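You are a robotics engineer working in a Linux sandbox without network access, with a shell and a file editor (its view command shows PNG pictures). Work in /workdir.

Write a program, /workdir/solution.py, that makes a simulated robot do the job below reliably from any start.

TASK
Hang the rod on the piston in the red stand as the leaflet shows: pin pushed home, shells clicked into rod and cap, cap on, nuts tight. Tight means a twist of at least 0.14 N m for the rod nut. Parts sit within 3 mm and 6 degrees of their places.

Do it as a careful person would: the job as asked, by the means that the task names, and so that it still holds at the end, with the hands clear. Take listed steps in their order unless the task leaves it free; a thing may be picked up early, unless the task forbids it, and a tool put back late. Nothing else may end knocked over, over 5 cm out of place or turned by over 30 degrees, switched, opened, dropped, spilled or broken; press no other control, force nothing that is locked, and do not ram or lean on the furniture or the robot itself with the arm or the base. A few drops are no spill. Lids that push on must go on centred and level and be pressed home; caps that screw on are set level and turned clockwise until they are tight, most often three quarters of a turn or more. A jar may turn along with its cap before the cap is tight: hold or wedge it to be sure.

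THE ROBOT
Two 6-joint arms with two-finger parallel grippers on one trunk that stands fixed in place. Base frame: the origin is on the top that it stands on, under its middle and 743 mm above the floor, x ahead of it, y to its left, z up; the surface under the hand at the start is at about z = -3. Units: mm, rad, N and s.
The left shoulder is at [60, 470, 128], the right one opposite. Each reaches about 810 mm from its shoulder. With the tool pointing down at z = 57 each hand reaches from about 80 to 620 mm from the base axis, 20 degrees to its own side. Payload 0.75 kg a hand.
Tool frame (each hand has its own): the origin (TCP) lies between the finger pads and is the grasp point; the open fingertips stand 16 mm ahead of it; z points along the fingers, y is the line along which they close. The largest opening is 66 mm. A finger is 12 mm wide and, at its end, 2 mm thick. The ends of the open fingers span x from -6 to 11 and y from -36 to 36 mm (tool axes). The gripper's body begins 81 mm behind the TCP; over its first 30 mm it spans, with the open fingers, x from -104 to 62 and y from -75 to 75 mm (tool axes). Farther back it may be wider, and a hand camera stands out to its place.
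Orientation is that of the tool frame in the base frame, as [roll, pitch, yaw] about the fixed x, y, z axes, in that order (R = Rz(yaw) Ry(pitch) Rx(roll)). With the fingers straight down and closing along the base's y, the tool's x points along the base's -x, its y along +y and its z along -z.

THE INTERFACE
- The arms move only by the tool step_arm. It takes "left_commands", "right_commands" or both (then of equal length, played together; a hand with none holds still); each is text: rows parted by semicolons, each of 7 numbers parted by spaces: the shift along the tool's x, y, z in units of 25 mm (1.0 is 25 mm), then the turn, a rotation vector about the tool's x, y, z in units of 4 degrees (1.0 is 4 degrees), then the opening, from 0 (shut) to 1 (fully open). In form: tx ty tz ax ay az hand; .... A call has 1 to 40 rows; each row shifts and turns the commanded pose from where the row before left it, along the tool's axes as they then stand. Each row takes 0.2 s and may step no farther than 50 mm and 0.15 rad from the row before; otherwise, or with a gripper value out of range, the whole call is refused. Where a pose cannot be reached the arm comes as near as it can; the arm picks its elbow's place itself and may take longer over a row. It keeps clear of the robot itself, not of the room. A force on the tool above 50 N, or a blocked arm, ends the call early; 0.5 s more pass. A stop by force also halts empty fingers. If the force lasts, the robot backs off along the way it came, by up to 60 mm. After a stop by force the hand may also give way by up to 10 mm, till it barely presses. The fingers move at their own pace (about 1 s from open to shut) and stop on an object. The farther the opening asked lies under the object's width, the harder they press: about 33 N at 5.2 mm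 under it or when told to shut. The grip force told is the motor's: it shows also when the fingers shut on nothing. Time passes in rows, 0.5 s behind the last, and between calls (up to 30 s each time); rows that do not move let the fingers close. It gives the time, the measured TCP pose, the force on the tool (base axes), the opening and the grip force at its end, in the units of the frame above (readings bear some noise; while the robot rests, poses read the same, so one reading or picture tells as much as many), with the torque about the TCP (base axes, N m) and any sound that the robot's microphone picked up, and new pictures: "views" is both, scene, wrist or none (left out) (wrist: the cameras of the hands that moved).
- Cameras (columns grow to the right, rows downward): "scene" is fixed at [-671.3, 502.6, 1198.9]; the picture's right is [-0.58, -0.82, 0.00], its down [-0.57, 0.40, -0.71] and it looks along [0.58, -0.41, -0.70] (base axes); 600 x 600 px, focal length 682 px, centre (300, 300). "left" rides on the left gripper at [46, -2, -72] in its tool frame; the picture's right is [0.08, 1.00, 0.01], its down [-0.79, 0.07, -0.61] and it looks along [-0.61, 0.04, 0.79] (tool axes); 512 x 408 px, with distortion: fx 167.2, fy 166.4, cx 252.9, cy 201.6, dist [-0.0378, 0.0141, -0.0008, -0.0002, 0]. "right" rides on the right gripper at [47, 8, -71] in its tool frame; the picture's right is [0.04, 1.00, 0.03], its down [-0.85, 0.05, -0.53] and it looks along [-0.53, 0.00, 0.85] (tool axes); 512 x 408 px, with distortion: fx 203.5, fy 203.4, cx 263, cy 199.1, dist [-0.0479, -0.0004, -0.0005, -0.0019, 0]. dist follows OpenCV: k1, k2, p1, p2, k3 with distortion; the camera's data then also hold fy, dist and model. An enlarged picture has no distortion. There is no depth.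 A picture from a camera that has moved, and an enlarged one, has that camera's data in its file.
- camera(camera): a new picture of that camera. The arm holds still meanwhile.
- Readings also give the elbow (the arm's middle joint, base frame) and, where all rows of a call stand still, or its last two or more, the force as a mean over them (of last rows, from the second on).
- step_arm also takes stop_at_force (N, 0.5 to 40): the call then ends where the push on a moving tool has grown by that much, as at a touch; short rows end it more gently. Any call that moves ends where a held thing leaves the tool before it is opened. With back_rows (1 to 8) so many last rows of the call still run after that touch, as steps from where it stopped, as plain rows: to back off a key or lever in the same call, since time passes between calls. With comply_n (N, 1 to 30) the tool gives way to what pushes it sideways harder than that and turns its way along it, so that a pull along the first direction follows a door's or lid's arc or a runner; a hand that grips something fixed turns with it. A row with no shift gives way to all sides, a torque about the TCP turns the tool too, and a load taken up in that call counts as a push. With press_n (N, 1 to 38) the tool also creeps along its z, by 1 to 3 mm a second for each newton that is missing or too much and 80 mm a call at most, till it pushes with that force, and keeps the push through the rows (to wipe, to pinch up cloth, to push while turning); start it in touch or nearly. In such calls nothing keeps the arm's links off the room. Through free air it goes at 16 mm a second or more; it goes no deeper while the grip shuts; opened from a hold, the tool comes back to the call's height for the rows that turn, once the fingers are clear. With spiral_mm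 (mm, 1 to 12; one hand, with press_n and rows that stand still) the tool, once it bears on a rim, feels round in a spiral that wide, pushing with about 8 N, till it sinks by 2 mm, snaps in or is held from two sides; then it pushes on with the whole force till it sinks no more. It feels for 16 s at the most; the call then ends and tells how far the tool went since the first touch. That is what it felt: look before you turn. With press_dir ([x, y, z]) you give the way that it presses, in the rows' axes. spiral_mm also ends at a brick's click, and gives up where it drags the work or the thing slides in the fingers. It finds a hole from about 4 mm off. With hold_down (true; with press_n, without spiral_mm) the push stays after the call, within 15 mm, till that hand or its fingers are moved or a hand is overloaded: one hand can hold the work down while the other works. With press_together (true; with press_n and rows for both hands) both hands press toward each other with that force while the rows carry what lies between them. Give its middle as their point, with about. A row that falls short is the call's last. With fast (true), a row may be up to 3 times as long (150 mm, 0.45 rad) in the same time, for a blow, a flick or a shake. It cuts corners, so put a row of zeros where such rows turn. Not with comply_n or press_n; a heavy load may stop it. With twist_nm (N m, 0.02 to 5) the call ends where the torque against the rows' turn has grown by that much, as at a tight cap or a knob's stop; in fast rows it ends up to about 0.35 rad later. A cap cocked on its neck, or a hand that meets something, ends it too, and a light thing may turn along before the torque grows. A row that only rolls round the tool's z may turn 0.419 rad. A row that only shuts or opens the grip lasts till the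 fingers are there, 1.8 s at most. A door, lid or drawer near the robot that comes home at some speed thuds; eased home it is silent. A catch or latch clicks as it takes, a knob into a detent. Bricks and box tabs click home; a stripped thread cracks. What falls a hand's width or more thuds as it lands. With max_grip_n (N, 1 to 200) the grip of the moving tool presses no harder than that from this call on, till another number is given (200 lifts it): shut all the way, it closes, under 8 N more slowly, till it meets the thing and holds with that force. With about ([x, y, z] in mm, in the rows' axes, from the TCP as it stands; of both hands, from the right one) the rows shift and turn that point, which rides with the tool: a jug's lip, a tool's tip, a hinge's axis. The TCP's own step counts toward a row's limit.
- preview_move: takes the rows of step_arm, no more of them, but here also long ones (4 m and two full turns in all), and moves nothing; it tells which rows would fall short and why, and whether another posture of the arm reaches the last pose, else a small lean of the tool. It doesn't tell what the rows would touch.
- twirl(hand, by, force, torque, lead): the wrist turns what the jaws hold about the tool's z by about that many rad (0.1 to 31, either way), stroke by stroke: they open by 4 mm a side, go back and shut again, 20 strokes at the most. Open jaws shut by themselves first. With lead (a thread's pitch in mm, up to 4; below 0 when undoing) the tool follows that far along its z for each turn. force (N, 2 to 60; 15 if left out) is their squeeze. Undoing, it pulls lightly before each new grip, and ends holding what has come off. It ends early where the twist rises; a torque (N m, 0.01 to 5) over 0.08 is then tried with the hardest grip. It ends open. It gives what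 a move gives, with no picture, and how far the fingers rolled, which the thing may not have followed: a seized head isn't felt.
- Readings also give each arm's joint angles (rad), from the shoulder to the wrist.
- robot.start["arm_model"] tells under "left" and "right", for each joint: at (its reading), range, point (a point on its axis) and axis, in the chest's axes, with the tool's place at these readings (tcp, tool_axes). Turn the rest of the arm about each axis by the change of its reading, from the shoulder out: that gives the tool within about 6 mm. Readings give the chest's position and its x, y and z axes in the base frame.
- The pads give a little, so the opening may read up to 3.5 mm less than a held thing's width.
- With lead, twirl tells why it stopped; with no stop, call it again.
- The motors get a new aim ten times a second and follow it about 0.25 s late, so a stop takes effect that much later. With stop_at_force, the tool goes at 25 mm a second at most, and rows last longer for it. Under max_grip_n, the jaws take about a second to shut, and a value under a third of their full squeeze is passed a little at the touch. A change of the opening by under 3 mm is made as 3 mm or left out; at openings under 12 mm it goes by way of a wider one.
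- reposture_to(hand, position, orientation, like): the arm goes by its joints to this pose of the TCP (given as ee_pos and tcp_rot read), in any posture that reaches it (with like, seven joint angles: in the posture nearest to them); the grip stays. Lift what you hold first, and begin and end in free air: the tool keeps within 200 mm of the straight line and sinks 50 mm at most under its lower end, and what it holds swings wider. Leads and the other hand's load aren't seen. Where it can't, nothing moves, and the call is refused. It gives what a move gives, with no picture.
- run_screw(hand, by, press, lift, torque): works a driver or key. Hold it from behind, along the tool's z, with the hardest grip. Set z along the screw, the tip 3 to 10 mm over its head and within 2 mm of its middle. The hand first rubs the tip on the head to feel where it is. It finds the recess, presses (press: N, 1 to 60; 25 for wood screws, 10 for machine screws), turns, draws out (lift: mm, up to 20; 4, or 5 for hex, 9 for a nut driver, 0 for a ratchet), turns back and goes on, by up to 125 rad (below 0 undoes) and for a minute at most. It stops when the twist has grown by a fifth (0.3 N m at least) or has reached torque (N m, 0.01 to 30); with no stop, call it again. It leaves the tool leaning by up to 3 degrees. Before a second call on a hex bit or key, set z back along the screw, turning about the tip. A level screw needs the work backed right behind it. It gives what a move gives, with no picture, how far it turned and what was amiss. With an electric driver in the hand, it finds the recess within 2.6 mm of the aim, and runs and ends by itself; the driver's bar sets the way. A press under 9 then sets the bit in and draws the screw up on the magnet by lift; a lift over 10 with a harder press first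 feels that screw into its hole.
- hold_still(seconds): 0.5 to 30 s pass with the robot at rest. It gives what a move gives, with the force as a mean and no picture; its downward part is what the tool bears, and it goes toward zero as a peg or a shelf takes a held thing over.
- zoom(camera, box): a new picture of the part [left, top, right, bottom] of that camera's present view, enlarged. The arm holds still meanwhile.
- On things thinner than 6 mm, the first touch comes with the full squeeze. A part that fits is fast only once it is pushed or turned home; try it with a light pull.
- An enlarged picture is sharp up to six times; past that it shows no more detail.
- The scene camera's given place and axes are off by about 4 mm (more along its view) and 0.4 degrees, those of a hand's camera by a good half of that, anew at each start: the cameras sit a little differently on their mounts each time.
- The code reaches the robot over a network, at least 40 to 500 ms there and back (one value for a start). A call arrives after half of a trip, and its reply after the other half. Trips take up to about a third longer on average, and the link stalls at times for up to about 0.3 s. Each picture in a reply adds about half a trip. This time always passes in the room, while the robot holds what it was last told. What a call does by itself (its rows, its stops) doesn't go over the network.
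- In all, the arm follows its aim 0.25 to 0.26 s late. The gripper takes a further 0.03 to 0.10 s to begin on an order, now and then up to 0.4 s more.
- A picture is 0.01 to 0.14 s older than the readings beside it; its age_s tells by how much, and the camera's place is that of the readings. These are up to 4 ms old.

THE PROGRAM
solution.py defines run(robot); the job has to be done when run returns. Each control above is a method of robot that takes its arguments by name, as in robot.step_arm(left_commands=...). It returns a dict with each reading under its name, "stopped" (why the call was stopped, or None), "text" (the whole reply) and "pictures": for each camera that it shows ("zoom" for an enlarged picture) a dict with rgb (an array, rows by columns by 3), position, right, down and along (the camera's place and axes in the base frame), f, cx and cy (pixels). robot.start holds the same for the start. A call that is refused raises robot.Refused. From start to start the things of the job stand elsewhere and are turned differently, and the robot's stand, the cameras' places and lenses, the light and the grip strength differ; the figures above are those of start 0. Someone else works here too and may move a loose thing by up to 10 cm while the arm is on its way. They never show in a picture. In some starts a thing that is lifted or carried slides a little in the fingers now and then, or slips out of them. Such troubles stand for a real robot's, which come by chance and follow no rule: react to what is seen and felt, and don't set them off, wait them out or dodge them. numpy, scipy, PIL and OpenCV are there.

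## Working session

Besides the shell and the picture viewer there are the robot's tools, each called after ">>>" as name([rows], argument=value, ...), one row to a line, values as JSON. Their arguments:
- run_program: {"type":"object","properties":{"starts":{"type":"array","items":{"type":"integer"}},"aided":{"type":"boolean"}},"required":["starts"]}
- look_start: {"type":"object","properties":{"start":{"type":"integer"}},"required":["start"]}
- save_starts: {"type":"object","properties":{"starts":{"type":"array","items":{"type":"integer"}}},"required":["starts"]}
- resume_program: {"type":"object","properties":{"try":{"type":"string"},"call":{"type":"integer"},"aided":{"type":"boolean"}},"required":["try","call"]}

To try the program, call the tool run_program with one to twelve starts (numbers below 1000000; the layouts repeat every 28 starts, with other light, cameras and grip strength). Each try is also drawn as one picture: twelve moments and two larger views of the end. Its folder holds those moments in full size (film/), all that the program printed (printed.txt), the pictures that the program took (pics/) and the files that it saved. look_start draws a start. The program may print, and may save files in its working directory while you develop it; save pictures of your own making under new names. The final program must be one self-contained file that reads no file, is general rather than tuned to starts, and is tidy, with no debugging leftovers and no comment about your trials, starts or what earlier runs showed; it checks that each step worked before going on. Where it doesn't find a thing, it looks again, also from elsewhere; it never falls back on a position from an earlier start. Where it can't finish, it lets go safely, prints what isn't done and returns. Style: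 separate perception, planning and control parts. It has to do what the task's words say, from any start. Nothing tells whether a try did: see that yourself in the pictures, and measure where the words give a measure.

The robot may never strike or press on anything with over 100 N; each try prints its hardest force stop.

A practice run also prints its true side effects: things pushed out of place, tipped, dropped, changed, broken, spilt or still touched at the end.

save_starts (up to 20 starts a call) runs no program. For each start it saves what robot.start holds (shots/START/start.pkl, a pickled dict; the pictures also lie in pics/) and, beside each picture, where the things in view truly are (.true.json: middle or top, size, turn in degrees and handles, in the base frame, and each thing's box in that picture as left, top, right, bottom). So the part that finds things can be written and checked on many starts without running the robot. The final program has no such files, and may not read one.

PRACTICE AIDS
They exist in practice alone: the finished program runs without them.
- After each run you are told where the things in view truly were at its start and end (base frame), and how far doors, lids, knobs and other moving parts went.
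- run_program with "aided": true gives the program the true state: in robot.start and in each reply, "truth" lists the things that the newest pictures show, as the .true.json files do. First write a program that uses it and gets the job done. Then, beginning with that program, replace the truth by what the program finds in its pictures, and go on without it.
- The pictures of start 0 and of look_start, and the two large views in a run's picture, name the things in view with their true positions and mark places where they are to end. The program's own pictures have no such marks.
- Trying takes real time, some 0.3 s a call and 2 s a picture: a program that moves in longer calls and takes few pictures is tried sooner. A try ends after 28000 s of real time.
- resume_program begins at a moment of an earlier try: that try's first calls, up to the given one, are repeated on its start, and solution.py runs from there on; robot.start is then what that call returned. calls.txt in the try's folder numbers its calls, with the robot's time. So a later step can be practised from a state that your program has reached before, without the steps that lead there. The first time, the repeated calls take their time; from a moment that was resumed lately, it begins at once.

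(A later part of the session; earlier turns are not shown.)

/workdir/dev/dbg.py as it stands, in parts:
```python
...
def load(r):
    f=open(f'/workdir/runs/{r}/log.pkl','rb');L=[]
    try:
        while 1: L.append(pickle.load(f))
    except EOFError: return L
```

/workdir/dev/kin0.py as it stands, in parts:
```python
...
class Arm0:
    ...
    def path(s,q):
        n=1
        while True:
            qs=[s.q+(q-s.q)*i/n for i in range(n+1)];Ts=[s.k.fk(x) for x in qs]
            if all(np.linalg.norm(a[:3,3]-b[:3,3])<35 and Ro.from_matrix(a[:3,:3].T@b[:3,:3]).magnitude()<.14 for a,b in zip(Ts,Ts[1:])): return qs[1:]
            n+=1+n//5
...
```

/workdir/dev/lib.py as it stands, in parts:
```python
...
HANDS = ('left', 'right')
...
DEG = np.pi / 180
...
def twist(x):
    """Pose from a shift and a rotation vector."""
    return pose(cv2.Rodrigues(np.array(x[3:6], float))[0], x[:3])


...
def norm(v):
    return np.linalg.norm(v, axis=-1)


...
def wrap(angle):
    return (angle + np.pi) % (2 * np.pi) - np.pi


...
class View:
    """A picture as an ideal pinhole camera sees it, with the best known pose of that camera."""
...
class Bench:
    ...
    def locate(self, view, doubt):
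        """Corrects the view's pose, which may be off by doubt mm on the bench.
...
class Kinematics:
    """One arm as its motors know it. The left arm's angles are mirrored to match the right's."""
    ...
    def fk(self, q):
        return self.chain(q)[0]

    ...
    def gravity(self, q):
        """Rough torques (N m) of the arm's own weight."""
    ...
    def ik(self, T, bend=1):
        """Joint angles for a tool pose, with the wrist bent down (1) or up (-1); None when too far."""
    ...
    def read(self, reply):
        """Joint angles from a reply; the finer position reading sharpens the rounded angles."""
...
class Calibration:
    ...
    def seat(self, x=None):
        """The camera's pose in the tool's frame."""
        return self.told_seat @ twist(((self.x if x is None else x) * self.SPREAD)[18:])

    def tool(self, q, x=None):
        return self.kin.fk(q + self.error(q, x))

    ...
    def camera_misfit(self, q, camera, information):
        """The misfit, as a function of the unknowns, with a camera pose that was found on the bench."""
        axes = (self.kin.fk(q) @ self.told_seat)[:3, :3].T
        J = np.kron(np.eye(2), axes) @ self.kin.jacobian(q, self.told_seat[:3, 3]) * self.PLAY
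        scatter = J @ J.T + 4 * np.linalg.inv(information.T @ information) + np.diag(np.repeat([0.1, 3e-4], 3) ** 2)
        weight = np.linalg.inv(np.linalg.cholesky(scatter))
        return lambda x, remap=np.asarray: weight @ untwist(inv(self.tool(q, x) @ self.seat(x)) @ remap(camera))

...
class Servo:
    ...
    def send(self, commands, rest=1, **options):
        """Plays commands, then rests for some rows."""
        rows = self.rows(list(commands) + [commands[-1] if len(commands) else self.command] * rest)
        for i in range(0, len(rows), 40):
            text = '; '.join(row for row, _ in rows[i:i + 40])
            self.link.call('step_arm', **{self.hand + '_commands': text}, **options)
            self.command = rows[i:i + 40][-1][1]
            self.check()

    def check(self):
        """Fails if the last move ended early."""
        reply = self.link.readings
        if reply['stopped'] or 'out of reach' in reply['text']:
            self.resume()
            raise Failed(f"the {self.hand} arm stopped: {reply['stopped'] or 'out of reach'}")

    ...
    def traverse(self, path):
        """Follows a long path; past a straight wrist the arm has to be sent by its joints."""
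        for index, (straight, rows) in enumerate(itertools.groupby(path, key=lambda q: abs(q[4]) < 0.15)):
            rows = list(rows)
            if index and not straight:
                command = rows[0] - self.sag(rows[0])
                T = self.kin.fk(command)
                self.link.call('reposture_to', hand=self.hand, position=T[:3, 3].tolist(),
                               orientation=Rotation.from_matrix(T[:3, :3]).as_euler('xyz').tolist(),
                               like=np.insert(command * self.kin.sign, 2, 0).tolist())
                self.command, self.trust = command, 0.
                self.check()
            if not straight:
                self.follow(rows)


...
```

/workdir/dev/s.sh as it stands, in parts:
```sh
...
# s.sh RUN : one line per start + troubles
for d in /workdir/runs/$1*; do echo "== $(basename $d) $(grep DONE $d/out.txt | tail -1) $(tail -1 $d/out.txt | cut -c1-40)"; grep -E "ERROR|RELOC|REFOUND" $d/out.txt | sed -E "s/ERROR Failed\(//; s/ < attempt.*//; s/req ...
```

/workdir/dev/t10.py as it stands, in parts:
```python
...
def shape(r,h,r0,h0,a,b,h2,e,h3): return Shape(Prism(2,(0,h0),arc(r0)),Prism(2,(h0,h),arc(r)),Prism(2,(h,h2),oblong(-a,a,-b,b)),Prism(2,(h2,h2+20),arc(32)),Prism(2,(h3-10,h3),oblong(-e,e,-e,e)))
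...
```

```bash
cd /workdir/dev; cat > t19.py <<'E'
from dbg import *
np.set_printoptions(precision=1)
X=[]
for run in sys.argv[1:]:
  L=load(run)
  for hand in HANDS:
    kin=Kinematics(hand,L[0][3]);T=None;seg=[]
    for n,c,k,r in L[1:]:
        if n=='reposture_to' and k['hand']==hand or r['stopped'] or 'out of reach' in r['text']: T=None
        if n!='step_arm' or hand+'_commands' not in k: continue
        q=kin.read(r);sag=kin.gravity(q)*[0,.0023,.0023,0,0,0]
        rows=[np.array(x.split(),float) for x in k[hand+'_commands'].split(';')]
        if T is None: T=kin.fk(q-sag);N=0;seg=[];X.append(seg);qp=q;continue
        cs=[kin.ik(T,np.sign(q[4]))]
        for x in rows:
            if norm(x[:6])>0: T=T@twist(x[:6]*np.repeat([25,4*DEG],3));N+=1;cs.append(kin.ik(T,np.sign(q[4])))
        if len(cs)>1 and cs[-1] is not None and cs[-2] is not None:
            s=np.sign(cs[-1]-cs[-2]);ok=(abs(cs[-1]-cs[-2])>.006)&((q-qp)*s>.004)
            fr=(np.array([4.5,2.5,3,3,3,3])+np.abs(kin.gravity(q))*[0,1.25,1.25,0,0,0])*1e-3
            seg.append((N,np.where(ok,wrap(cs[-1]-q+sag-s*fr)*1e3,np.nan)))
        qp=q
for lo,hi in ((1,1),(2,3),(4,8),(9,20),(21,50),(51,150),(151,500),(501,3000)):
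    D=np.array([b[1]-a[1] for s in X for i,a in enumerate(s) for b in s[i+1:] if lo<=b[0]-a[0]<=hi])
    print(lo,hi,(~np.isnan(D)).sum(0),1.48*np.nanmedian(abs(D),0))
E
python3 t19.py 030_start10 030_start15 030_start36
```

```text
1 1 [28 37 67 33 23 44] [2.9 4.  9.1 4.4 5.6 3.5]
2 3 [ 39  48 158  65  89  94] [4.5 4.1 4.7 6.6 5.2 5. ]
4 8 [ 77 134 307 111 172 176] [5.3 4.4 6.3 7.3 5.2 4.9]
9 20 [132 149 450 246 268 383] [27.7  4.7  6.8 15.6  5.8  5.5]
21 50 [262 360 994 359 687 673] [15.2  5.2  7.7 13.1  6.7 10.6]
51 150 [ 397  995 2738  415 1882 2095] [ 9.2  5.9  9.9 12.5  7.2  7.9]
151 500 [ 581 1839 4661  482 3137 5032] [ 9.2  6.3 10.8 10.   7.5  9.8]
501 3000 [ 291 2003 4082  178 2787 5205] [ 7.5  6.7 12.5  9.5  8.   9.7]
```

```bash
cd /workdir
sed -n '/CHECKPOINT 4/,/CHECKPOINT 5/p' runs/030_start15/out.txt | grep -v -E "fit|settle|travel|grip" | sed -E 's/ < attempt.*//' | cut -c1-170 | head -40;  sed -n '/CHECKPOINT 9/,$p' runs/030_start15/out.txt | grep -B4 -m2 ERROR | cut -c1-200
```

```text
[317 556s c97] CHECKPOINT 4 call 317
[323 575s c98]    TRUTH rod[ 1  1 75] y-180 t1 pin[0 0 3] y-271 t90
[345 605s c104] REFOUND shell [ 155.27 -177.08 11. ] [ 0. -0.07 1. ]
[358 628s c105] push right 4 missing 0.37 err [0.21 0.38 0.38] deg 0.29 F [-0.9, 0.1, 3.5]
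[360 633s c105]   >> step_arm stopped in row 9 (right hand): the held thing left the tool; the commanded pose is now the measured one
[360 633s c105]    TRUTH rod[ 1  1 75] y-180 t1 pin[0 0 3] y-271 t90
[388 678s c111] REFOUND shell [ 157.3 -179.68 11.11] [ 0. -0.07 1. ]
[403 706s c111] push right 5 missing 0.90 err [-0. 0.8 0.95] deg 0.15 F [-0.6, 0.3, 9.9]
[414 734s c113] align shell in rod [ 0.17 -3.25 186.3 0.05 4.58 -179.34] w 18.10
[426 746s c114] align shell in rod [ 0.39 -0.28 146.65 -0.17 0.02 180. ] w 18.10
[440 762s c114] push right 8 missing 1.05 err [ 0.07 -0.04 1.05] deg 0.26 F [1.0, -0.2, 8.3]
[446 768s c114] inspect shell in rod [ 0.22 0.11 125.61 -0.37 0.09 179.83]
[463 802s c115]   >> step_arm heard: snap
[463 802s c115] push right 9 missing 5.78 err [-0.54 0.21 5.78] deg 0.44 F [0.1, 1.2, 34.8]
[467 806s c115] inspect shell in rod [ -0.26 -0.56 126.13 -0.44 3.72 179.49]
[467 806s c115]    TRUTH rod[ 0  1 75] y-180 t1 pin[0 0 3] y-271 t90 shell[  0   2 116] y0 t1
[490 851s c116] push left 11 missing 4.89 err [-0.12 -1.32 4.89] deg 0.62 F [-0.7, -2.1, 41.4]
[494 855s c117] inspect shell in rod [ -0.11 -0.12 125.77 -0.6 5.47 179.37]
[494 855s c117]    TRUTH rod[ 0  0 75] y-180 t0 pin[0 0 3] y-271 t90 shell[  0   0 116] y0 t0
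[516 890s c117] push left 11 missing 4.72 err [-0.01 -1.93 4.72] deg 0.47 F [1.1, -2.5, 34.3]
[520 894s c117] inspect shell in rod [ 0.01 -0.12 125.5 0.78 3.57 179.42]
[520 894s c117]    TRUTH rod[ 0 -1 75] y-180 t1 pin[0 0 3] y-271 t90 shell[  0  -1 116] y0 t1
[539 925s c117] push left 11 missing 4.92 err [ 0.52 -1.27 4.92] deg 0.63 F [0.1, 3.0, 35.6]
[543 929s c118] inspect shell in rod [ 0.04 -0.05 124.58 -0.82 -0.03 179.82]
[543 929s c118]    TRUTH rod[ 0 -2 75] y-180 t1 pin[0 0 3] y-270 t90 shell[  0  -3 116] y0 t1
[543 929s c118] DONE shell clicked into the rod
[543 929s c118] CHECKPOINT 5 call 543
[953 1653s c154] travel left [-1.87 -0.05 2.3 1.77 1.01 0.73] [103. 54. 197.]
[957 1653s c154] fit190 look rod sc 0.54 [170, 180] [0.13 0.04 0.05 0.05 0. 0.06] sl [0.56 0.56]
[957 1653s c155] fit191 look nut sc 0.49 [114, 117] [-0.03 -0.08 0.08 -0.23 -0.14 0.87] sl [0.02 0.01]
[957 1653s c155] nutlook h 6.45 yaw 21.94 rod [ 0.99 -0.08 -4.8 ]
[957 1653s c155] ERROR Failed('the right arm cannot move straight there') line:1682 < slide:1686 < close_on:2114 < tighten:2302 < tighten_nut:2575 < <lambda>:2334 < attempt:2343
--
[1032 1852s c162] nutlook h 3.76 yaw 5.56 rod [ 0.96 -0.06 -3.52]
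[1033 1854s c162] settle right 0 err [0.11 0.03 1.29] deg 0.55
[1034 1855s c162] settle right 1 err [ 0.1 -0.14 0.78] deg 0.22
[1035 1857s c162] grip nut right dw -0.29
[1041 1872s c162] ERROR Failed('the right arm cannot move straight there') line:1682 < slide:1686 < let_go:2164 < stroke:2284 < tighten:2303 < tighten_nut:2575 < <lambda>:2334 < attempt:2343
```

```bash
cd /workdir; for s in 15 28; do grep -B4 "left the tool" runs/030_start$s/out.txt | grep -v fit | cut -c1-130; done; grep -h -B1 "grip shell" runs/030_*/out.txt | cut -c1-120; sed -n '/CHECKPOINT 4/,/CHECKPOINT 5/p' runs/030_start15/out.txt | head -9 | cut -c1-200
```

```text
[77 201s c75] settle left 2 err [-0.14 0.1 -0.69] deg 0.27
[79 204s c75] push left 2 missing 0.09 err [0.04 1.09 0.08] deg 0.11 F [0.3, 3.7, 0.2]
[80 205s c75] grip rod left dw -0.19
[81 207s c75]   >> step_arm stopped in row 6 (left hand): the held thing left the tool; the commanded pose is now the measured one
[81 207s c75] ERROR Failed('the left arm stopped: stopped in row 6 (left hand): the held thing left the tool; the commanded pose i
--
[354 624s c105] settle right 0 err [-0.17 0.18 0.25] deg 0.20
[358 628s c105] push right 4 missing 0.37 err [0.21 0.38 0.38] deg 0.29 F [-0.9, 0.1, 3.5]
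[359 630s c105] grip shell right dw -0.89
[360 633s c105]   >> step_arm stopped in row 9 (right hand): the held thing left the tool; the commanded pose is now the measured 
[78 194s c74] settle left 0 err [0.52 0.26 0.6 ] deg 0.28
[80 196s c74] push left 2 missing -0.27 err [-0.02 0.76 -0.26] deg 0.19 F [-2.1, 4.8, 0.8]
[81 198s c74] grip rod left dw -0.25
[82 200s c74]   >> step_arm stopped in row 7 (left hand): the held thing left the tool; the commanded pose is now the measured one
[82 200s c74] ERROR Failed('the left arm stopped: stopped in row 7 (left hand): the held thing left the tool; the commanded pose i
--
[619 966s c116] grip shell right dw -0.92
[621 975s c116] travel right [ 1.91 -0.32 2.51 -0.02 0.91 1.33] [ -7. -273. 59.]
[624 983s c117]    TRUTH rod[ 1  0 73] y-180 t0 pin[0 0 3] y-90 t90 shell[  1   1 113] y1 t0
[627 990s c117]   >> step_arm stopped in row 15 (right hand): the held thing left the tool; the commanded pose is now the measured
[270 542s c90] push left 5 missing 1.00 err [ 0.43 -1.79 1.01] deg 0.47 F [4.9, -11.6, 0.3]
[271 544s c90] grip shell left dw -0.99
--
[350 667s c95] push right 7 missing 0.51 err [-0.46 -0.25 0.5 ] deg 0.21 F [-2.6, -2.0, 4.8]
[351 669s c95] grip shell right dw -0.99
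--
[358 628s c105] push right 4 missing 0.37 err [0.21 0.38 0.38] deg 0.29 F [-0.9, 0.1, 3.5]
[359 630s c105] grip shell right dw -0.89
--
[403 706s c111] push right 5 missing 0.90 err [-0. 0.8 0.95] deg 0.15 F [-0.6, 0.3, 9.9]
[404 707s c111] grip shell right dw -0.89
--
[554 944s c118] push right 1 missing 0.32 err [ 0.3 -0.07 0.32] deg 0.18 F [-1.0, 0.6, 5.7]
[555 946s c118] grip shell right dw -0.89
--
[478 761s c106] push right 5 missing 1.25 err [1.02 1.02 1.25] deg 0.19 F [0.7, -0.6, 8.7]
[479 762s c106] grip shell right dw -0.92
--
[542 857s c111] push left 1 missing 0.27 err [-0.85 1.11 0.25] deg 0.17 F [2.5, -10.5, 0.8]
[543 859s c111] grip shell left dw -0.92
--
[618 964s c116] push right 5 missing 1.09 err [-0.31 1.24 1.09] deg 0.30 F [1.0, 2.8, 10.8]
[619 966s c116] grip shell right dw -0.92
--
[424 829s c116] push left 2 missing -0.72 err [-1.09 1.32 -0.71] deg 0.40 F [-3.8, 7.3, 1.0]
[425 830s c116] grip shell left dw -1.03
--
[496 937s c120] push right 3 missing -0.33 err [ 0.22 -0.9 -0.33] deg 0.16 F [-2.5, -4.1, 2.1]
[497 939s c120] grip shell right dw -1.03
[317 556s c97] CHECKPOINT 4 call 317
[319 573s c98] travel right [ 1.08 -0.17 2.29 0.01 1.03 0.25] [ 183. -238. 77.]
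[323 575s c98] fit35 sight shell sc 0.06 [159, 56] [-2.06 -4.72 -0.02 0.07 0.24 3.69] sl [0.17 0.07]
[323 575s c98] fit36 sight shell sc 0.08 [162, 56] [-2.53 -4.87 -0.24 0.73 -0.27 2.03] sl [0.18 0.22]
[323 575s c98] fit37 sight shell sc 0.07 [162, 54] [-0.11 0.38 0.03 0.2 -0.02 -0.19] sl [0.08 0.08]
[323 575s c98] fit38 sight shell sc 0.07 [161, 56] [-2.18 -5.2 -0.98 0.12 0.41 3.19] sl [0.07 0.12]
[323 575s c98] fit39 sight shell sc 0.09 [157, 56] [ 0.24 -0.19 -0.03 -0.32 0.61 1.71] sl [0.19 0.23]
[323 575s c98] ERROR Failed('the shell is not where it should be') measure:759 < sight:2109 < approach:2133 < pick:2139 < acquire:2169 < fetch:2204 < present:2382 < fit_shell:2502 < <lambda>:2329 < at
[323 575s c98]    TRUTH rod[ 1  1 75] y-180 t1 pin[0 0 3] y-271 t90
```

```bash
cd /workdir; sed -n '/^\[619/,$p' runs/030_start28/out.txt | sed -E 's/ < attempt.*//' | grep -v TRUTH | cut -c1-210 | head -24; sed -n '/^class Space/,$p' src/22_space.py
```

```text
[619 966s c116] grip shell right dw -0.92
[621 975s c116] travel right [ 1.91 -0.32 2.51 -0.02 0.91 1.33] [ -7. -273. 59.]
[624 983s c117] ERROR Failed('the robot refused reposture_to: it found no way there; nothing moved') call:1558 < traverse:1649 < travel:1841 < face:1995 < present:2383 < fit_shell:2502 < <lambda>:2330
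[627 990s c117]   >> step_arm stopped in row 15 (right hand): the held thing left the tool; the commanded pose is now the measured one
[627 990s c117] ERROR Failed('the right arm stopped: stopped in row 15 (right hand): the held thing left the tool; the commanded pose is now the measured one') check:1630 < send:1623 < follow:1638 < traverse:16
[633 1005s c118] travel right [ 1.42 -0.08 2.04 0.3 1.53 -2.4 ] [ 39. -221. 142.]
[638 1014s c118] travel right [ 2.82 -0.02 2.11 -0.47 1.56 -0.77] [-122. -315. 129.]
[641 1022s c118] travel right [ 1.05 -0.7 2.49 0.46 1.38 -2.74] [ 52. -305. 155.]
[645 1034s c118] travel right [1.7 0. 1.93 0.11 1.61 2.09] [ 6. -217. 143.]
[649 1034s c122] fit73 confirm shell sc 0.08 [190, 190] [-0.39 0.24 0.25 -3.13 -2.77 6.91] sl [0.14 0.1 ]
[649 1034s c122] fit74 confirm shell sc 0.08 [190, 190] [ 0.06 -0.21 0.2 0.04 -0.27 -0.02] sl [0.12 0.16]
[651 1034s c123] fit75 confirm shell sc 0.33 [202, 192] [ 2.96 -0.85 0.55 -1.11 -1.21 -0.32] sl [0.27 0.17]
[651 1034s c123] fit76 confirm shell sc 0.34 [202, 192] [ 0.38 -0.17 0.41 -0.55 -0.08 0.1 ] sl [0.44 0.27]
[653 1034s c123] fit77 confirm shell sc 0.42 [195, 166] [ 0.11 0.93 -0.35 4.11 0.38 0.04] sl [0.33 0.18]
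[653 1034s c123] fit78 confirm shell sc 0.42 [193, 166] [-0.04 0.22 -0.08 1.46 -0.04 0. ] sl [0.35 0.29]
[653 1034s c123] REFOUND shell [ 4.29 -295.31 6.72] [0. 0.13 0.99]
[653 1034s c133] ERROR Failed('no hand can bring the shell to its place') require:33 < fetch:2203 < present:2382 < fit_shell:2502 < <lambda>:2330
[655 1052s c142] ERROR Failed('no hand can bring the shell to its place') require:33 < fetch:2203 < present:2382 < fit_shell:2502 < <lambda>:2330
[657 1064s c151] ERROR Failed('no hand can bring the shell to its place') require:33 < fetch:2203 < present:2382 < fit_shell:2502 < <lambda>:2330
[659 1076s c160] ERROR Failed('no hand can bring the shell to its place') require:33 < fetch:2203 < present:2382 < fit_shell:2502 < <lambda>:2330
[661 1088s c160] ERROR Failed('a step keeps failing') attempt:2347 < run:31
[663 1090s c160] GAVE UP
[664 1098s c160] travel left [-0.01 -0.34 1.45 0.01 1.86 0.01] [319. 474. 369.]
[665 1107s c160] travel right [ 0. -0.35 1.45 -0. 1.86 0.01] [ 308. -469. 369.]
class Space:
    """What one arm has to keep clear of.

    Only the fingers and the load may come up to the blocks that are there to be touched.
    """

    SWEEP = np.array([520, 520, 420, 220, 220, 120])  # mm that the hand moves per rad of each joint

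    def __init__(self, arm, blocks, touched, balls):
        self.cal, self.kin, self.shunned = arm.cal, arm.kin, arm.shunned
        self.blocks, self.hard, self.balls = np.array(blocks + touched), len(blocks), balls
        self.guarded = np.array(robot_blocks(np.eye(4), [self.kin.shoulder]))
        self.hand, self.fingers, self.tips = hand_balls(arm.cal.seat()), None, None

    def gripping(self, width, load=()):
        """This space for fingers at some width, with the points of a load in the tool's frame."""
        space = copy.copy(self)
        space.fingers = finger_balls(width)
        space.tips = np.vstack([space.fingers, np.pad(np.reshape(load, (-1, 3)), ((0, 0), (0, 1)))])
        return space

    def body(self, q, true=True):
        """Balls that cover the hand, the links, and the fingers with their load."""
        T, points, _ = self.kin.chain(q + self.cal.error(q) if true else q)
        return placed(T, self.hand), link_balls(points, T), placed(T, self.tips if true else self.fingers)

    def clearance(self, q):
        """The least room round the arm; the robot guards its own body by the uncorrected readings."""
        hand, links, tips = self.body(q)
        own = ball_clearance(np.vstack([hand, tips]), links[3:]) - 10
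        return min(block_distances(self.blocks, np.vstack([hand, links[:-2]])).min(),
                   block_distances(self.blocks[:self.hard], tips).min(),
                   3 * block_distances(self.guarded, np.vstack(self.body(q, False)[::2])).min() - 6,
                   ball_clearance(np.vstack([hand, links, tips]), self.balls), 3 * own)

    def strain(self, q):
        """Cost of a posture: near the joints' ends, with a straight wrist, stretched out or unlucky before."""
        room = np.minimum(q - self.kin.low, self.kin.high - q)
        return (np.sum(np.maximum(1 - room / 0.25, 0)) * 2 + np.interp(abs(q[4]), [0.2, 0.25, 0.45], [99, 3, 0])
                + max(0.9 - q[2], 0) * 3 + 0.15 * abs(q[3]) + 0.05 * abs(q[5]) + 0.2 * (q[4] < 0)
                + sum(3 * np.exp(-norm(q - bad) / 0.4) for bad in self.shunned))

    def least_strain(self, T):
        postures = (self.kin.ik(T, bend) for bend in (1, -1))
        return min((self.strain(q) for q in postures if self.kin.within_limits(q)), default=np.inf)

    def rate(self, poses):
        """Cost of passing through some tool poses in one posture, and the joints at the first."""
        best = np.inf, None
        for bend in (1, -1):
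            joints = list(itertools.takewhile(lambda q: q is not None, (self.cal.reading(T, bend) for T in poses)))
            if len(joints) < len(poses) or np.abs(np.diff(joints, axis=0)).max(initial=0) > 0.8:
                continue
            cost = max(self.strain(q) for q in joints)
            if cost < best[0]:
                room = min(self.clearance(q) for q in joints)
                cost += 6 * np.exp(-room / 5) + 0.5 * np.exp(-room / 25)
                if room > -4 and cost < best[0]:
                    best = cost, joints[0]
        return best

    def route(self, start, goal, margin=22):
        """Corners of a clear path through joint space; it needs less room close to its ends."""
        ends = [(q, self.clearance(q) - 3) for q in (start, goal)]

        def reach(a, b):
            """The farthest clear point on the way from a to b."""
            length, done, last = max(norm((b - a) * self.SWEEP), 1e-6), 0., a
            while True:
                q = b if done >= length else a + (b - a) * done / length
                spare = self.clearance(q) - min([margin] + [c + 0.1 * norm((q - e) * self.SWEEP) for e, c in ends])
                if spare < 0:
                    return last
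                if q is b:
                    return b
                done, last = done + max(spare, 7), q if abs(q[4]) > 0.2 else last

        corners_ = self.connect(start, goal, reach)
        route = [start]
        while len(corners_) > 1:
            skip = next(i for i in range(len(corners_) - 1, 0, -1) if i == 1 or reach(corners_[0], corners_[i]) is corners_[i])
            corners_ = corners_[skip:]
            route.append(corners_[0])
        return route

    def connect(self, start, goal, reach):
        """Grows a tree of clear moves from each end until the two meet."""
        if reach(start, goal) is goal:
            return [start, goal]
        random = np.random.default_rng(1)
        trees = [[start]], [[goal]]
        for attempt in range(240):
            near, far = trees[attempt % 2], trees[1 - attempt % 2]
            if attempt < 6:
                end = near[0][0]
                aim = self.cal.reading(shift(EZ * 50 * (1 + attempt // 2)) @ self.cal.tool(end), np.sign(end[4]))
            else:
                aim = start + (goal - start) * random.random() - np.array([0, 0.5, 0.1, 0, 0, 0]) * random.random()
                aim = aim + random.standard_normal(6) * (0.1 + attempt / 200)
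            if not self.kin.within_limits(aim, 0.1) or abs(aim[4]) < 0.2:
                continue
            grown = []
            for tree in (near, far):
                branch = min(tree, key=lambda path: norm((path[-1] - aim) * self.SWEEP))
                aim = reach(branch[-1], aim)
                grown.append(branch + [aim])
                tree.append(grown[-1])
            if grown[0][-1] is grown[1][-1]:
                path = grown[0] + grown[1][-2::-1]
                return path if path[0] is start else path[::-1]
        raise Failed(f'the {self.kin.hand} arm finds no clear way')


def eased(route):
    """Rows of joint angles along a route, slow at each corner."""
    rows = []
    for a, b in zip(route, route[1:]):
        count = int(max(norm((b - a) * Space.SWEEP) / 34, np.abs(b - a).max() / 0.1)) + 2
        t = np.linspace(0, 1, count + 1)[1:]
        rows += list(a + np.outer(0.35 * t + 0.65 * (1 - np.cos(np.pi * t)) / 2, b - a))
    return rows
```

```bash
cd /workdir; python3 -c "
import cv2,numpy as np
ims=[cv2.imread('runs/030_start28/fit%03d.jpg'%i) for i in (76,78)]
w=min(i.shape[1] for i in ims)
cv2.imwrite('/tmp/a.jpg',np.vstack([i[:,:w] for i in ims]))"; sed -n '1,/^class Space/p' src/22_space.py
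```

```text
def block(T, low, high, radius=0.):
    """A box at pose T, widened by a radius round its own z."""
    middle = (np.array(low) + high) / 2
    return np.r_[inv(T @ shift(middle))[:3].ravel(), high - middle, radius]


def part_blocks(part):
    if part.name != 'leaflet':
        return [block(part.T, *box) for box in part.shape.boxes]
    (top, half, height), depth = part.shape.boxes[0, 1], part.shape.high[0]
    sheet = part.T @ turn(1, np.arctan2(top, height))
    return [block(sheet, (-4, -half - 4, 0), (12, half + 4, np.hypot(top, height) + 4)),
            block(part.T, (top / 2, -half, 0), (depth, half, height / 2)),
            block(part.T, (top * 0.8, -half, 0), (depth, half, height * 0.8)), block(part.T, *part.shape.boxes[1])]


def robot_blocks(foot, shoulders):
    """The mast, whose foot has the given pose, and the arms' bases."""
    blocks = [block(foot, (0, 0, -20), (0, 0, 45), 50), block(foot, (-29, -29, 0), (29, 29, 65), 5),
              block(foot, (0, 0, 0), (0, 0, 102), 32), block(foot @ MAST_POSE, (0, 0, 0), (0, 0, 800), 18)]
    for x, y, _ in shoulders:
        at = shift([x, y, 0])
        blocks += [block(at, (-20, -7, 0), (12, 7, 84), 98), block(at, (0, 0, 0), (0, 0, 97), 92),
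                   block(at, (0, 0, 0), (0, 0, 160), 55), block(at, (-200, -105, -20), (105, 105, 12))]
    return blocks


def block_distances(blocks, balls):
    """Clearance between each ball (x, y, z, radius) and each block."""
    frames = blocks[:, :12].reshape(-1, 4)
    d = np.abs(balls[:, :3] @ frames[:, :3].T + frames[:, 3]).reshape(len(balls), -1, 3) - blocks[:, 12:15]

    def join(a, b):
        return np.where((a > 0) & (b > 0), np.sqrt(a * a + b * b), np.maximum(a, b))
    return join(join(d[..., 0], d[..., 1]) - blocks[:, 15], d[..., 2]) - balls[:, 3:]


def ball_clearance(a, b):
    return np.min(cdist(a[:, :3], b[:, :3]) - a[:, 3:] - b[:, 3], initial=1000)


def placed(T, balls):
    return np.column_stack([apply(T, balls[:, :3]), balls[:, 3]])


def finger_balls(width):
    """Points on the fingers' edges, in the tool's frame."""
    z = np.array([15.35, 8, 0, -9, -19, -30, -42, -55])
    xs = [np.interp(z, [-50, -34, 15.35], x) for x in ([-27, -20.5, -1.6], [0, 0, 3.5], [28.5, 19, 8.5])]
    inner, outer = 0.1 * (15.35 - z), np.interp(z, [-55, -33, 15.35], [27.5, 24, 1.5])
    lines = [(xs[0], inner), (xs[2], inner)] + [(x, outer) for x in xs]
    return np.vstack([np.column_stack([x, side * (width / 2 + y), z, (15.35 - z) / 25])
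                      for side in (-1, 1) for x, y in lines])


def hand_balls(seat):
    """The gripper's rail, motor, camera bracket and camera, in the tool's frame."""
    return np.array([(x, y, -88, 20) for x in (-8, 8) for y in np.linspace(-64, 64, 7)]
                    + [(x, y, -99, 16) for x in (-26, 20) for y in (-35, 0, 35)]
                    + [(-22, 0, -115, 31), (0, 0, -118, 30), (-55, 0, -122, 23)]
                    + [(x, y, z, 23) for x, z in ((-78, -121), (-100, -112)) for y in (-9, 9)]
                    + [(*apply(seat, [0, 0, -11]), 16)])


def link_balls(points, T):
    """The wrist, the forearm and the upper arm."""
    shoulder, elbow, wrist = points[1:4]
    runs = ((wrist + T[:3, 2] * 50, wrist, [42] * 3), (wrist * 0.85 + elbow * 0.15, elbow, [38, 38, 32, 32, 32, 36, 50]),
            (elbow * 0.85 + shoulder * 0.15, elbow * 0.4 + shoulder * 0.6, [40] * 4))
    return np.vstack([np.column_stack([np.linspace(a, b, len(radii)), radii]) for a, b, radii in runs])


class Space:
```

View /tmp/a.jpg

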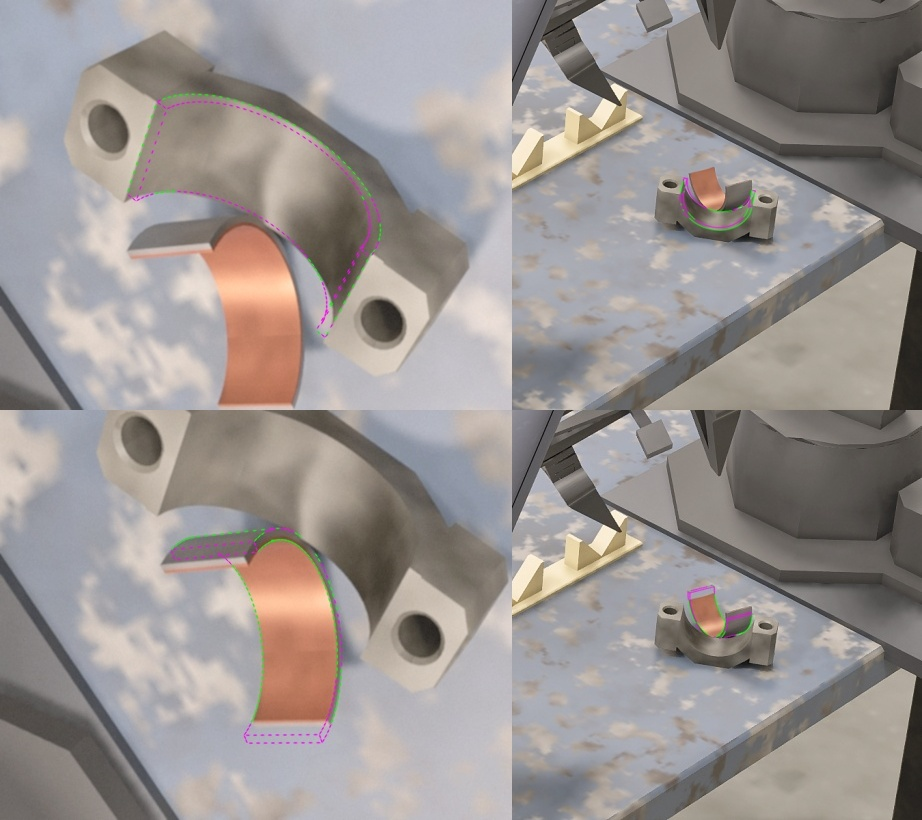

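```bash
cd /workdir; grep -h -i reposture runs/030_*/calls.txt | cut -c1-250 | head -4; cd dev; python3 - <<'E'
from dbg import *
for run in ('030_start10','030_start28','030_start15','030_start36'):
    L=load(run);last=None
    for i,(n,c,k,r) in enumerate(L):
        if i and c-L[i-1][1]>1: 
            p=L[i-1];h='left' if 'left_commands' in p[2] else 'right';print(run,'REFUSED after',p[1],h,p[3][h+'_joint angles'],p[3][h+'_ee_pos'])
        if n=='reposture_to':
            h=k['hand'];print(run,c,h,L[i-1][3][h+'_joint angles'],np.array(k['like']),np.array(r[h+'_joint angles']),'dt %.1f'%(r['t']-L[i-1][3]['t']))
print(L[0][3]['arm_model']['left']['range'])
E
```

```text
187 412.1 s reposture_to
223 468.0 s reposture_to
226 480.3 s reposture_to
275 557.3 s reposture_to
030_start10 REFUSED after 184 left [1.442, -0.407, 0.0, 2.388, 0.262, 0.164, -0.073] [100.9, 92.7, 200.2]
030_start10 188 left [1.442, -0.407, 0.0, 2.388, 0.305, 0.162, -0.117] [ 1.56 -0.1   0.    2.32  0.37 -0.16  0.58] [ 1.56 -0.09  0.    2.34  0.41 -0.15  0.54] dt 2.6
030_start10 224 left [1.407, -0.272, 0.0, 2.278, 0.3, -0.169, 1.133] [ 1.14 -0.29  0.    2.11  0.26  0.21  0.9 ] [ 1.14 -0.28  0.    2.13  0.26  0.21  0.9 ] dt 1.4
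030_start10 227 right [1.459, -0.405, 0.0, 2.443, -0.773, 0.178, -2.021] [ 1.54 -0.08  0.    2.34  0.17 -0.16 -2.15] [ 1.53 -0.08  0.    2.36  0.16 -0.16 -2.16] dt 2.1
030_start10 276 right [1.499, 0.124, 0.0, 2.297, 0.145, -0.222, -1.639] [ 1.44 -0.05  0.    2.2  -0.43  0.19 -1.04] [ 1.44 -0.03  0.    2.22 -0.42  0.19 -1.05] dt 1.6
030_start10 425 left [0.705, 0.162, 0.0, 1.363, -0.162, 0.199, -0.005] [ 0.86  0.26  0.    1.32 -0.2  -0.16  0.  ] [ 0.85  0.27  0.    1.34 -0.19 -0.14 -0.01] dt 1.5
030_start10 445 left [1.208, 0.271, 0.0, 1.121, -0.169, -0.175, -0.157] [ 1.22  0.02  0.    1.1  -0.21  0.18 -0.14] [ 1.23  0.05  0.    1.12 -0.24  0.17 -0.11] dt 1.4
030_start10 631 left [0.286, -0.365, 0.0, 1.609, -0.878, 0.284, -0.469] [ 0.38 -0.39  0.    1.65 -1.15 -0.21 -0.61] [ 0.38 -0.37  0.    1.66 -1.12 -0.2  -0.65] dt 1.6
030_start10 799 left [0.949, 0.103, 0.0, 1.63, -1.197, -0.195, 0.297] [ 1.03  0.12  0.    1.51 -0.95  0.19  0.55] [ 1.02  0.13  0.    1.53 -0.93  0.19  0.52] dt 1.4
030_start28 291 left [1.253, -0.421, 0.0, 2.74, 0.545, 0.218, -1.063] [ 1.41 -0.46  0.    2.86  0.74 -0.19 -0.59] [ 1.4  -0.45  0.    2.87  0.74 -0.18 -0.59] dt 1.3
030_start28 295 right [1.67, -0.391, 0.0, 1.749, 1.222, 0.168, -0.143] [ 1.73 -0.27  0.    1.88  1.55 -0.24 -0.22] [ 1.73 -0.27  0.    1.89  1.54 -0.24 -0.21] dt 1.3
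030_start28 337 left [1.401, -0.22, 0.0, 2.21, 0.326, -0.195, 1.187] [ 1.15 -0.25  0.    2.07  0.24  0.16  1.01] [ 1.15 -0.23  0.    2.09  0.24  0.16  1.02] dt 1.2
030_start28 405 right [1.721, -0.424, 0.0, 2.361, 0.564, -0.194, -0.977] [ 1.95 -0.46  0.    2.42 -0.02  0.21 -1.43] [ 1.95 -0.44  0.    2.42 -0.03  0.22 -1.42] dt 1.5
030_start28 484 left [0.485, 0.024, 0.0, 1.693, -0.908, 0.148, -1.204] [ 0.58  0.06  0.    1.79 -1.09 -0.22 -1.41] [ 0.57  0.07  0.    1.79 -1.07 -0.21 -1.42] dt 1.2
030_start28 528 left [0.991, 0.127, 0.0, 1.497, -1.084, -0.204, -1.054] [ 1.06  0.18  0.    1.36 -0.9   0.19 -0.86] [ 1.06  0.18  0.    1.38 -0.93  0.18 -0.83] dt 1.3
030_start28 548 right [1.031, -0.869, 0.0, 1.845, 0.785, 0.23, 0.586] [ 1.31 -1.02  0.    1.95  1.14 -0.24  0.67] [ 1.27 -1.02  0.    1.96  1.07 -0.2   0.76] dt 1.4
030_start28 584 right [1.52, -0.415, 0.0, 1.698, 1.372, -0.162, 0.464] [ 1.24 -0.41  0.    1.65  1.1   0.2   0.4 ] [ 1.25 -0.41  0.    1.67  1.09  0.2   0.41] dt 1.2
030_start28 REFUSED after 623 left [1.827, -0.054, 0.0, 1.183, -1.281, 0.251, -0.576] [-19.5, -21.8, 628.3]
030_start15 224 left [1.496, -0.539, 0.0, 2.517, -0.222, 0.176, -1.623] [ 1.58 -0.3   0.    2.27 -0.26 -0.22 -1.42] [ 1.58 -0.29  0.    2.29 -0.26 -0.2  -1.42] dt 1.3
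030_start15 262 left [1.274, -0.216, 0.0, 2.203, -0.517, -0.154, -0.866] [ 1.04 -0.25  0.    2.05 -0.44  0.22 -0.68] [ 1.04 -0.23  0.    2.07 -0.41  0.22 -0.72] dt 1.4
030_start15 265 right [1.326, -0.091, 0.0, 1.843, 1.501, 0.159, -1.112] [ 1.5  -0.08  0.    1.92  1.7  -0.15 -0.89] [ 1.49 -0.07  0.    1.92  1.66 -0.15 -0.86] dt 1.3
030_start15 294 right [1.566, -0.279, 0.0, 2.279, 0.386, -0.168, -0.881] [ 1.67 -0.31  0.    2.17 -0.37  0.19 -1.43] [ 1.67 -0.29  0.    2.19 -0.36  0.19 -1.44] dt 1.8
030_start15 625 right [0.979, 0.25, 0.0, 1.874, -0.356, 0.284, 0.529] [ 0.95  0.27  0.    1.96 -0.55 -0.24  0.24] [ 0.95  0.28  0.    1.97 -0.57 -0.23  0.27] dt 1.5
030_start15 629 left [0.702, -0.22, 0.0, 2.161, -0.449, 0.173, 2.087] [ 0.84 -0.21  0.    2.29 -0.59 -0.16  2.55] [ 0.83 -0.21  0.    2.3  -0.58 -0.15  2.54] dt 1.2
030_start15 648 left [1.086, -0.101, 0.0, 2.039, -0.291, -0.152, 1.899] [ 1.12 -0.32  0.    1.8  -0.25  0.21  1.33] [ 1.12 -0.3   0.    1.82 -0.25  0.21  1.33] dt 1.3
030_start15 652 right [0.761, 0.136, 0.0, 1.993, -0.447, -0.211, 0.122] [ 0.76  0.18  0.    1.88 -0.13  0.16  0.13] [ 0.76  0.19  0.    1.9  -0.15  0.15  0.15] dt 1.3
030_start15 1052 left [1.087, -0.192, 0.0, 1.754, 0.965, 0.195, 0.937] [ 1.35 -0.17  0.    1.82  1.21 -0.2   1.15] [ 1.34 -0.17  0.    1.82  1.18 -0.19  1.18] dt 1.3
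030_start15 1061 left [1.349, -0.168, 0.0, 1.831, 1.211, -0.197, 1.143] [ 1.09 -0.21  0.    1.75  0.98  0.19  0.93] [ 1.09 -0.19  0.    1.77  1.03  0.18  0.89] dt 1.4
030_start15 1097 left [1.112, -0.278, 0.0, 1.95, 0.897, 0.237, 0.295] [ 1.43 -0.27  0.    2.08  1.16 -0.23  0.37] [ 1.42 -0.26  0.    2.09  1.13 -0.21  0.4 ] dt 1.5
030_start15 1108 left [1.435, -0.26, 0.0, 2.098, 1.196, -0.227, 0.344] [ 1.11 -0.29  0.    1.94  0.91  0.24  0.28] [ 1.11 -0.27  0.    1.97  0.94  0.24  0.26] dt 1.4
030_start36 196 left [1.319, -0.468, 0.0, 2.459, -0.047, 0.232, 1.225] [ 1.51 -0.43  0.    2.38 -0.03 -0.22  1.43] [ 1.51 -0.42  0.    2.4  -0.06 -0.21  1.45] dt 1.6
030_start36 255 right [1.215, -0.225, 0.0, 2.152, -0.117, 0.157, -0.351] [ 1.45 -0.32  0.    2.23 -0.37 -0.17 -1.05] [ 1.45 -0.3   0.    2.23 -0.39 -0.15 -1.03] dt 1.6
030_start36 294 left [1.588, -0.354, 0.0, 2.297, -0.061, -0.213, 1.037] [ 1.39 -0.29  0.    2.1  -0.07  0.23  0.84] [ 1.39 -0.29  0.    2.13 -0.04  0.22  0.82] dt 1.6
030_start36 325 right [1.428, 0.002, 0.0, 2.433, -0.747, -0.208, -1.723] [ 1.6  -0.03  0.    2.31 -0.98  0.24 -2.17] [ 1.6  -0.01  0.    2.32 -0.97  0.24 -2.18] dt 1.6
030_start36 367 left [1.689, -0.255, 0.0, 2.211, -0.764, 0.152, -1.037] [ 1.7  -0.35  0.    2.06  0.14 -0.18 -0.48] [ 1.69 -0.34  0.    2.08  0.12 -0.16 -0.47] dt 2.1
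030_start36 398 left [1.641, -0.012, 0.0, 2.133, 0.75, -0.176, 0.684] [ 1.63 -0.23  0.    1.93 -0.29  0.19  1.57] [ 1.62 -0.21  0.    1.95 -0.24  0.19  1.53] dt 2.2
030_start36 574 left [0.723, 0.269, 0.0, 1.379, -0.592, 0.161, 0.098] [ 0.88  0.38  0.    1.35 -0.71 -0.19  0.12] [ 0.88  0.39  0.    1.36 -0.69 -0.18  0.09] dt 1.5
030_start36 595 left [1.047, 0.831, 0.0, 1.105, -0.391, -0.223, -0.241] [ 1.1   0.71  0.    1.04 -0.32  0.21 -0.25] [ 1.1   0.76  0.    1.06 -0.32  0.21 -0.26] dt 1.6
030_start36 733 right [0.422, -0.003, 0.0, 1.595, -0.89, 0.225, -0.419] [ 0.52  0.07  0.    1.61 -1.08 -0.17 -0.54] [ 0.52  0.07  0.    1.62 -1.06 -0.17 -0.55] dt 1.5
030_start36 792 right [0.518, 0.08, 0.0, 1.637, -1.025, -0.175, -0.586] [ 0.42 -0.01  0.    1.58 -0.88  0.22 -0.43] [ 0.42  0.01  0.    1.6  -0.89  0.22 -0.42] dt 1.5
030_start36 837 right [0.401, 0.068, 0.0, 1.408, -0.977, 0.243, -1.121] [ 0.5   0.15  0.    1.38 -1.17 -0.15 -1.45] [ 0.5   0.15  0.    1.4  -1.17 -0.14 -1.45] dt 1.5
030_start36 864 right [0.504, 0.162, 0.0, 1.405, -1.148, -0.155, -1.464] [ 0.41  0.05  0.    1.39 -0.95  0.24 -1.16] [ 0.41  0.08  0.    1.41 -0.99  0.24 -1.13] dt 1.5
[[-3.05433, 3.05433], [-1.81514, 1.22173], [0.0, 0.0], [0.03491, 3.10669], [-3.05433, 3.05433], [-1.8326, 2.19911], [-3.05433, 3.05433]]
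```

```bash
cd /workdir; grep -c "cal rejected" runs/030_*/out.txt; grep "cal rejected" runs/030_start36/out.txt | cut -c1-12 | tr '\n' ' '; sed -n '/^class View/,/^class Bench/p' src/10_view.py | head -40; sed -n '/def locate/,/def adjust/p' src/10_view.py; ls runs/030_start36/pics | head -4; cat runs/030_start36/pics/$(ls runs/030_start36/pics | grep left.json | head -1) | cut -c1-500
```

```text
runs/030_start10/out.txt:0
runs/030_start15/out.txt:0
runs/030_start28/out.txt:0
runs/030_start36/out.txt:15
[69 215s c79 [87 262s c81 [182 404s c8 [198 430s c8 [214 457s c9 [252 520s c9 [296 595s c1 [310 618s c1 [428 840s c1 [504 960s c1 [597 1106s c [731 1319s c [761 1375s c [776 1399s c [867 1564s c class View:
    """A picture as an ideal pinhole camera sees it, with the best known pose of that camera."""

    def __init__(self, picture, T=None):
        self.rgb = picture['rgb']
        self.K = np.array([[picture['f'], 0, picture['cx'] - 0.5],
                           [0, picture.get('fy', picture['f']), picture['cy'] - 0.5], [0, 0, 1]])
        self.dist = np.array(picture.get('dist', np.zeros(5)), float)
        self.size = self.rgb.shape[1::-1]
        if self.dist.any():
            maps = cv2.initUndistortRectifyMap(self.K, self.dist, None, self.K, self.size, cv2.CV_32F)
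            self.rgb = cv2.remap(self.rgb, *maps, cv2.INTER_CUBIC)
        u, _, vt = np.linalg.svd(np.array([picture['right'], picture['down'], picture['along']]).T)
        self.told = pose(u @ vt, picture['position'])
        self.T = self.told if T is None else T
        self.blockers, self.offset = [], np.zeros(2)
        self.cache = {}

    def project(self, points, T=None):
        local = apply(inv(self.T if T is None else T), points)
        return local[..., :2] / np.maximum(local[..., 2:], 1) * np.diag(self.K)[:2] + self.K[:2, 2]

    def holds(self, uv, margin=0):
        return np.all((uv >= margin) & (uv <= np.array(self.size) - 1 - margin), axis=-1)

    def rays(self, uv):
        """Directions of pixels in the camera's own axes."""
        xy = (np.asarray(uv, float) - self.K[:2, 2]) / np.diag(self.K)[:2]
        return np.concatenate([xy, np.ones_like(xy[..., :1])], axis=-1)

    def hit(self, uv, z, T=None):
        """Where pixels meet the level plane at height z."""
        T = self.T if T is None else T
        d = self.rays(uv) @ T[:3, :3].T
        return T[:3, 3] + d * (z - T[2, 3]) / np.minimum(d[..., 2:], -1e-3)

    def pixel_size(self, points):
        return np.maximum((points - self.T[:3, 3]) @ self.T[:3, 2], 1) / self.K[0, 0]

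    def box(self, points, most=6):
    def locate(self, view, doubt):
        """Corrects the view's pose, which may be off by doubt mm on the bench.

        Returns the square root of the information on that pose, or None without a match.
        """
        before, fit = view.T, None
        stages = [(2, 12, int(doubt / 2) + 1, 11, 5.), (1, 15, 5, 22, 1.5), (1, 13, 2, 15, 0.7)]
        for scale, half, radius, step, tolerance in stages if doubt > 20 else stages[::2]:
            images = [m[::scale, ::scale] for m in (self.pattern(view), self.speckle)]
            pairs = match_patches(*images, half, radius, step, 0.6 if scale == 1 else 0.45) * scale
            if len(pairs) >= 12:
                agree = cv2.findHomography(pairs[:, 0], pairs[:, 1], cv2.RANSAC, tolerance, maxIters=8000)[1]
                pairs = pairs[agree.ravel() > 0]
            if len(pairs) < 12:
                view.T = before
                return None
            seen, points = view.project(self.points(pairs[:, 0])), self.points(pairs[:, 1])
            noise = np.hypot(0.25, 0.2 / view.pixel_size(points))[:, None]
            fit = least_squares(lambda x: ((view.project(points, view.T @ twist(x)) - seen) / noise).ravel(),
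                                np.zeros(6), loss='soft_l1', x_scale=np.repeat([1, 0.005], 3))
            view.T = view.T @ twist(fit.x)
        return np.linalg.cholesky(fit.jac.T @ fit.jac + 1e-6 * np.eye(6)).T

    def adjust(self, fixed):
000_left.json
000_left.png
000_right.json
000_right.png
{"position": [240.9, 17.7, 303.6], "right": [-0.0745, 0.9969, -0.0261], "down": [0.8664, 0.0777, 0.4933], "along": [0.4937, 0.0141, -0.8695], "f": 204.9, "cx": 261.9, "cy": 197.7, "fy": 204.5, "dist": [-0.0829, 0.007, 0.0016, -0.0008, 0], "model": "radial", "age_s": 0.081}
```

```bash
cd /workdir/dev; cat > t20.py <<'E'
"""collects (q, camera, information) of all bearings of a run -> /tmp/bear_RUN.pkl"""
from dbg import *
import json
for run in sys.argv[1:]:
    L=load(run);j=pickle.load(open(f'/workdir/runs/{run}/ck_0.pkl','rb'))[0];c=j.cell;out={}
    for arm in c.arms:
        fs=sorted(glob.glob(f'/workdir/runs/{run}/pics/*_{arm.hand}.json'),key=lambda f:int(os.path.basename(f).split('_')[0]))[1:]
        calls=[x for x in L if x[0]=='camera' and x[2]['camera']==arm.hand];assert len(fs)==len(calls)
        rows=[]
        for f,(n,k,_,r) in zip(fs,calls):
            p=json.load(open(f));p['rgb']=cv2.imread(f[:-4]+'png')[...,::-1].copy();q=arm.kin.read(r)
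            v=View(p,arm.cal.tool(q)@arm.cal.seat());inf=c.bench.locate(v,12)
            if inf is not None: rows.append((k,q,v.T,inf))
        out[arm.hand]=(arm.cal,rows,len(fs))
    pickle.dump(out,open(f'/tmp/bear_{run}.pkl','wb'))
E
OMP_NUM_THREADS=1 python3 t20.py 030_start36 030_start10 030_start15 030_start28; cat > t21.py <<'E'
from dbg import *
np.set_printoptions(precision=1)
cal,rows,n=pickle.load(open(f'/tmp/bear_{sys.argv[1]}.pkl','rb'))[sys.argv[2]];print(n,len(rows));print(cal.x)
ms=[cal.camera_misfit(*r[1:]) for r in rows]
f=least_squares(lambda x:np.concatenate([x]+[m(x) for m in ms]),cal.x,loss='soft_l1',f_scale=2);print(f.x)
for r,m in list(zip(rows,ms))[:30]:
    e=lambda x:(cal.tool(r[1],x)@cal.seat(x))[:3,3]-r[2][:3,3]
    print(r[0],r[1],'%.0f'%norm(m(cal.x)),e(cal.x),'%.0f'%norm(m(f.x)),e(f.x))
E
python3 t21.py 030_start36 left
```

```text
Traceback (most recent call last):
  File "/workdir/dev/t20.py", line 11, in <module>
    p=json.load(open(f));p['rgb']=cv2.imread(f[:-4]+'png')[...,::-1].copy();q=arm.kin.read(r)
                                                                              ~~~~~~~~~~~~^^^
  File "/workdir/dev/lib.py", line 996, in read
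    q = np.delete(reply[self.hand + '_joint angles'], 2) * self.sign
                  ~~~~~^^^^^^^^^^^^^^^^^^^^^^^^^^^^^
KeyError: 'left_joint angles'
Traceback (most recent call last):
  File "/workdir/dev/t21.py", line 3, in <module>
    cal,rows,n=pickle.load(open(f'/tmp/bear_{sys.argv[1]}.pkl','rb'))[sys.argv[2]];print(n,len(rows));print(cal.x)
                           ~~~~^^^^^^^^^^^^^^^^^^^^^^^^^^^^^^^^^^^^^
FileNotFoundError: [Errno 2] No such file or directory: '/tmp/bear_030_start36.pkl'
```

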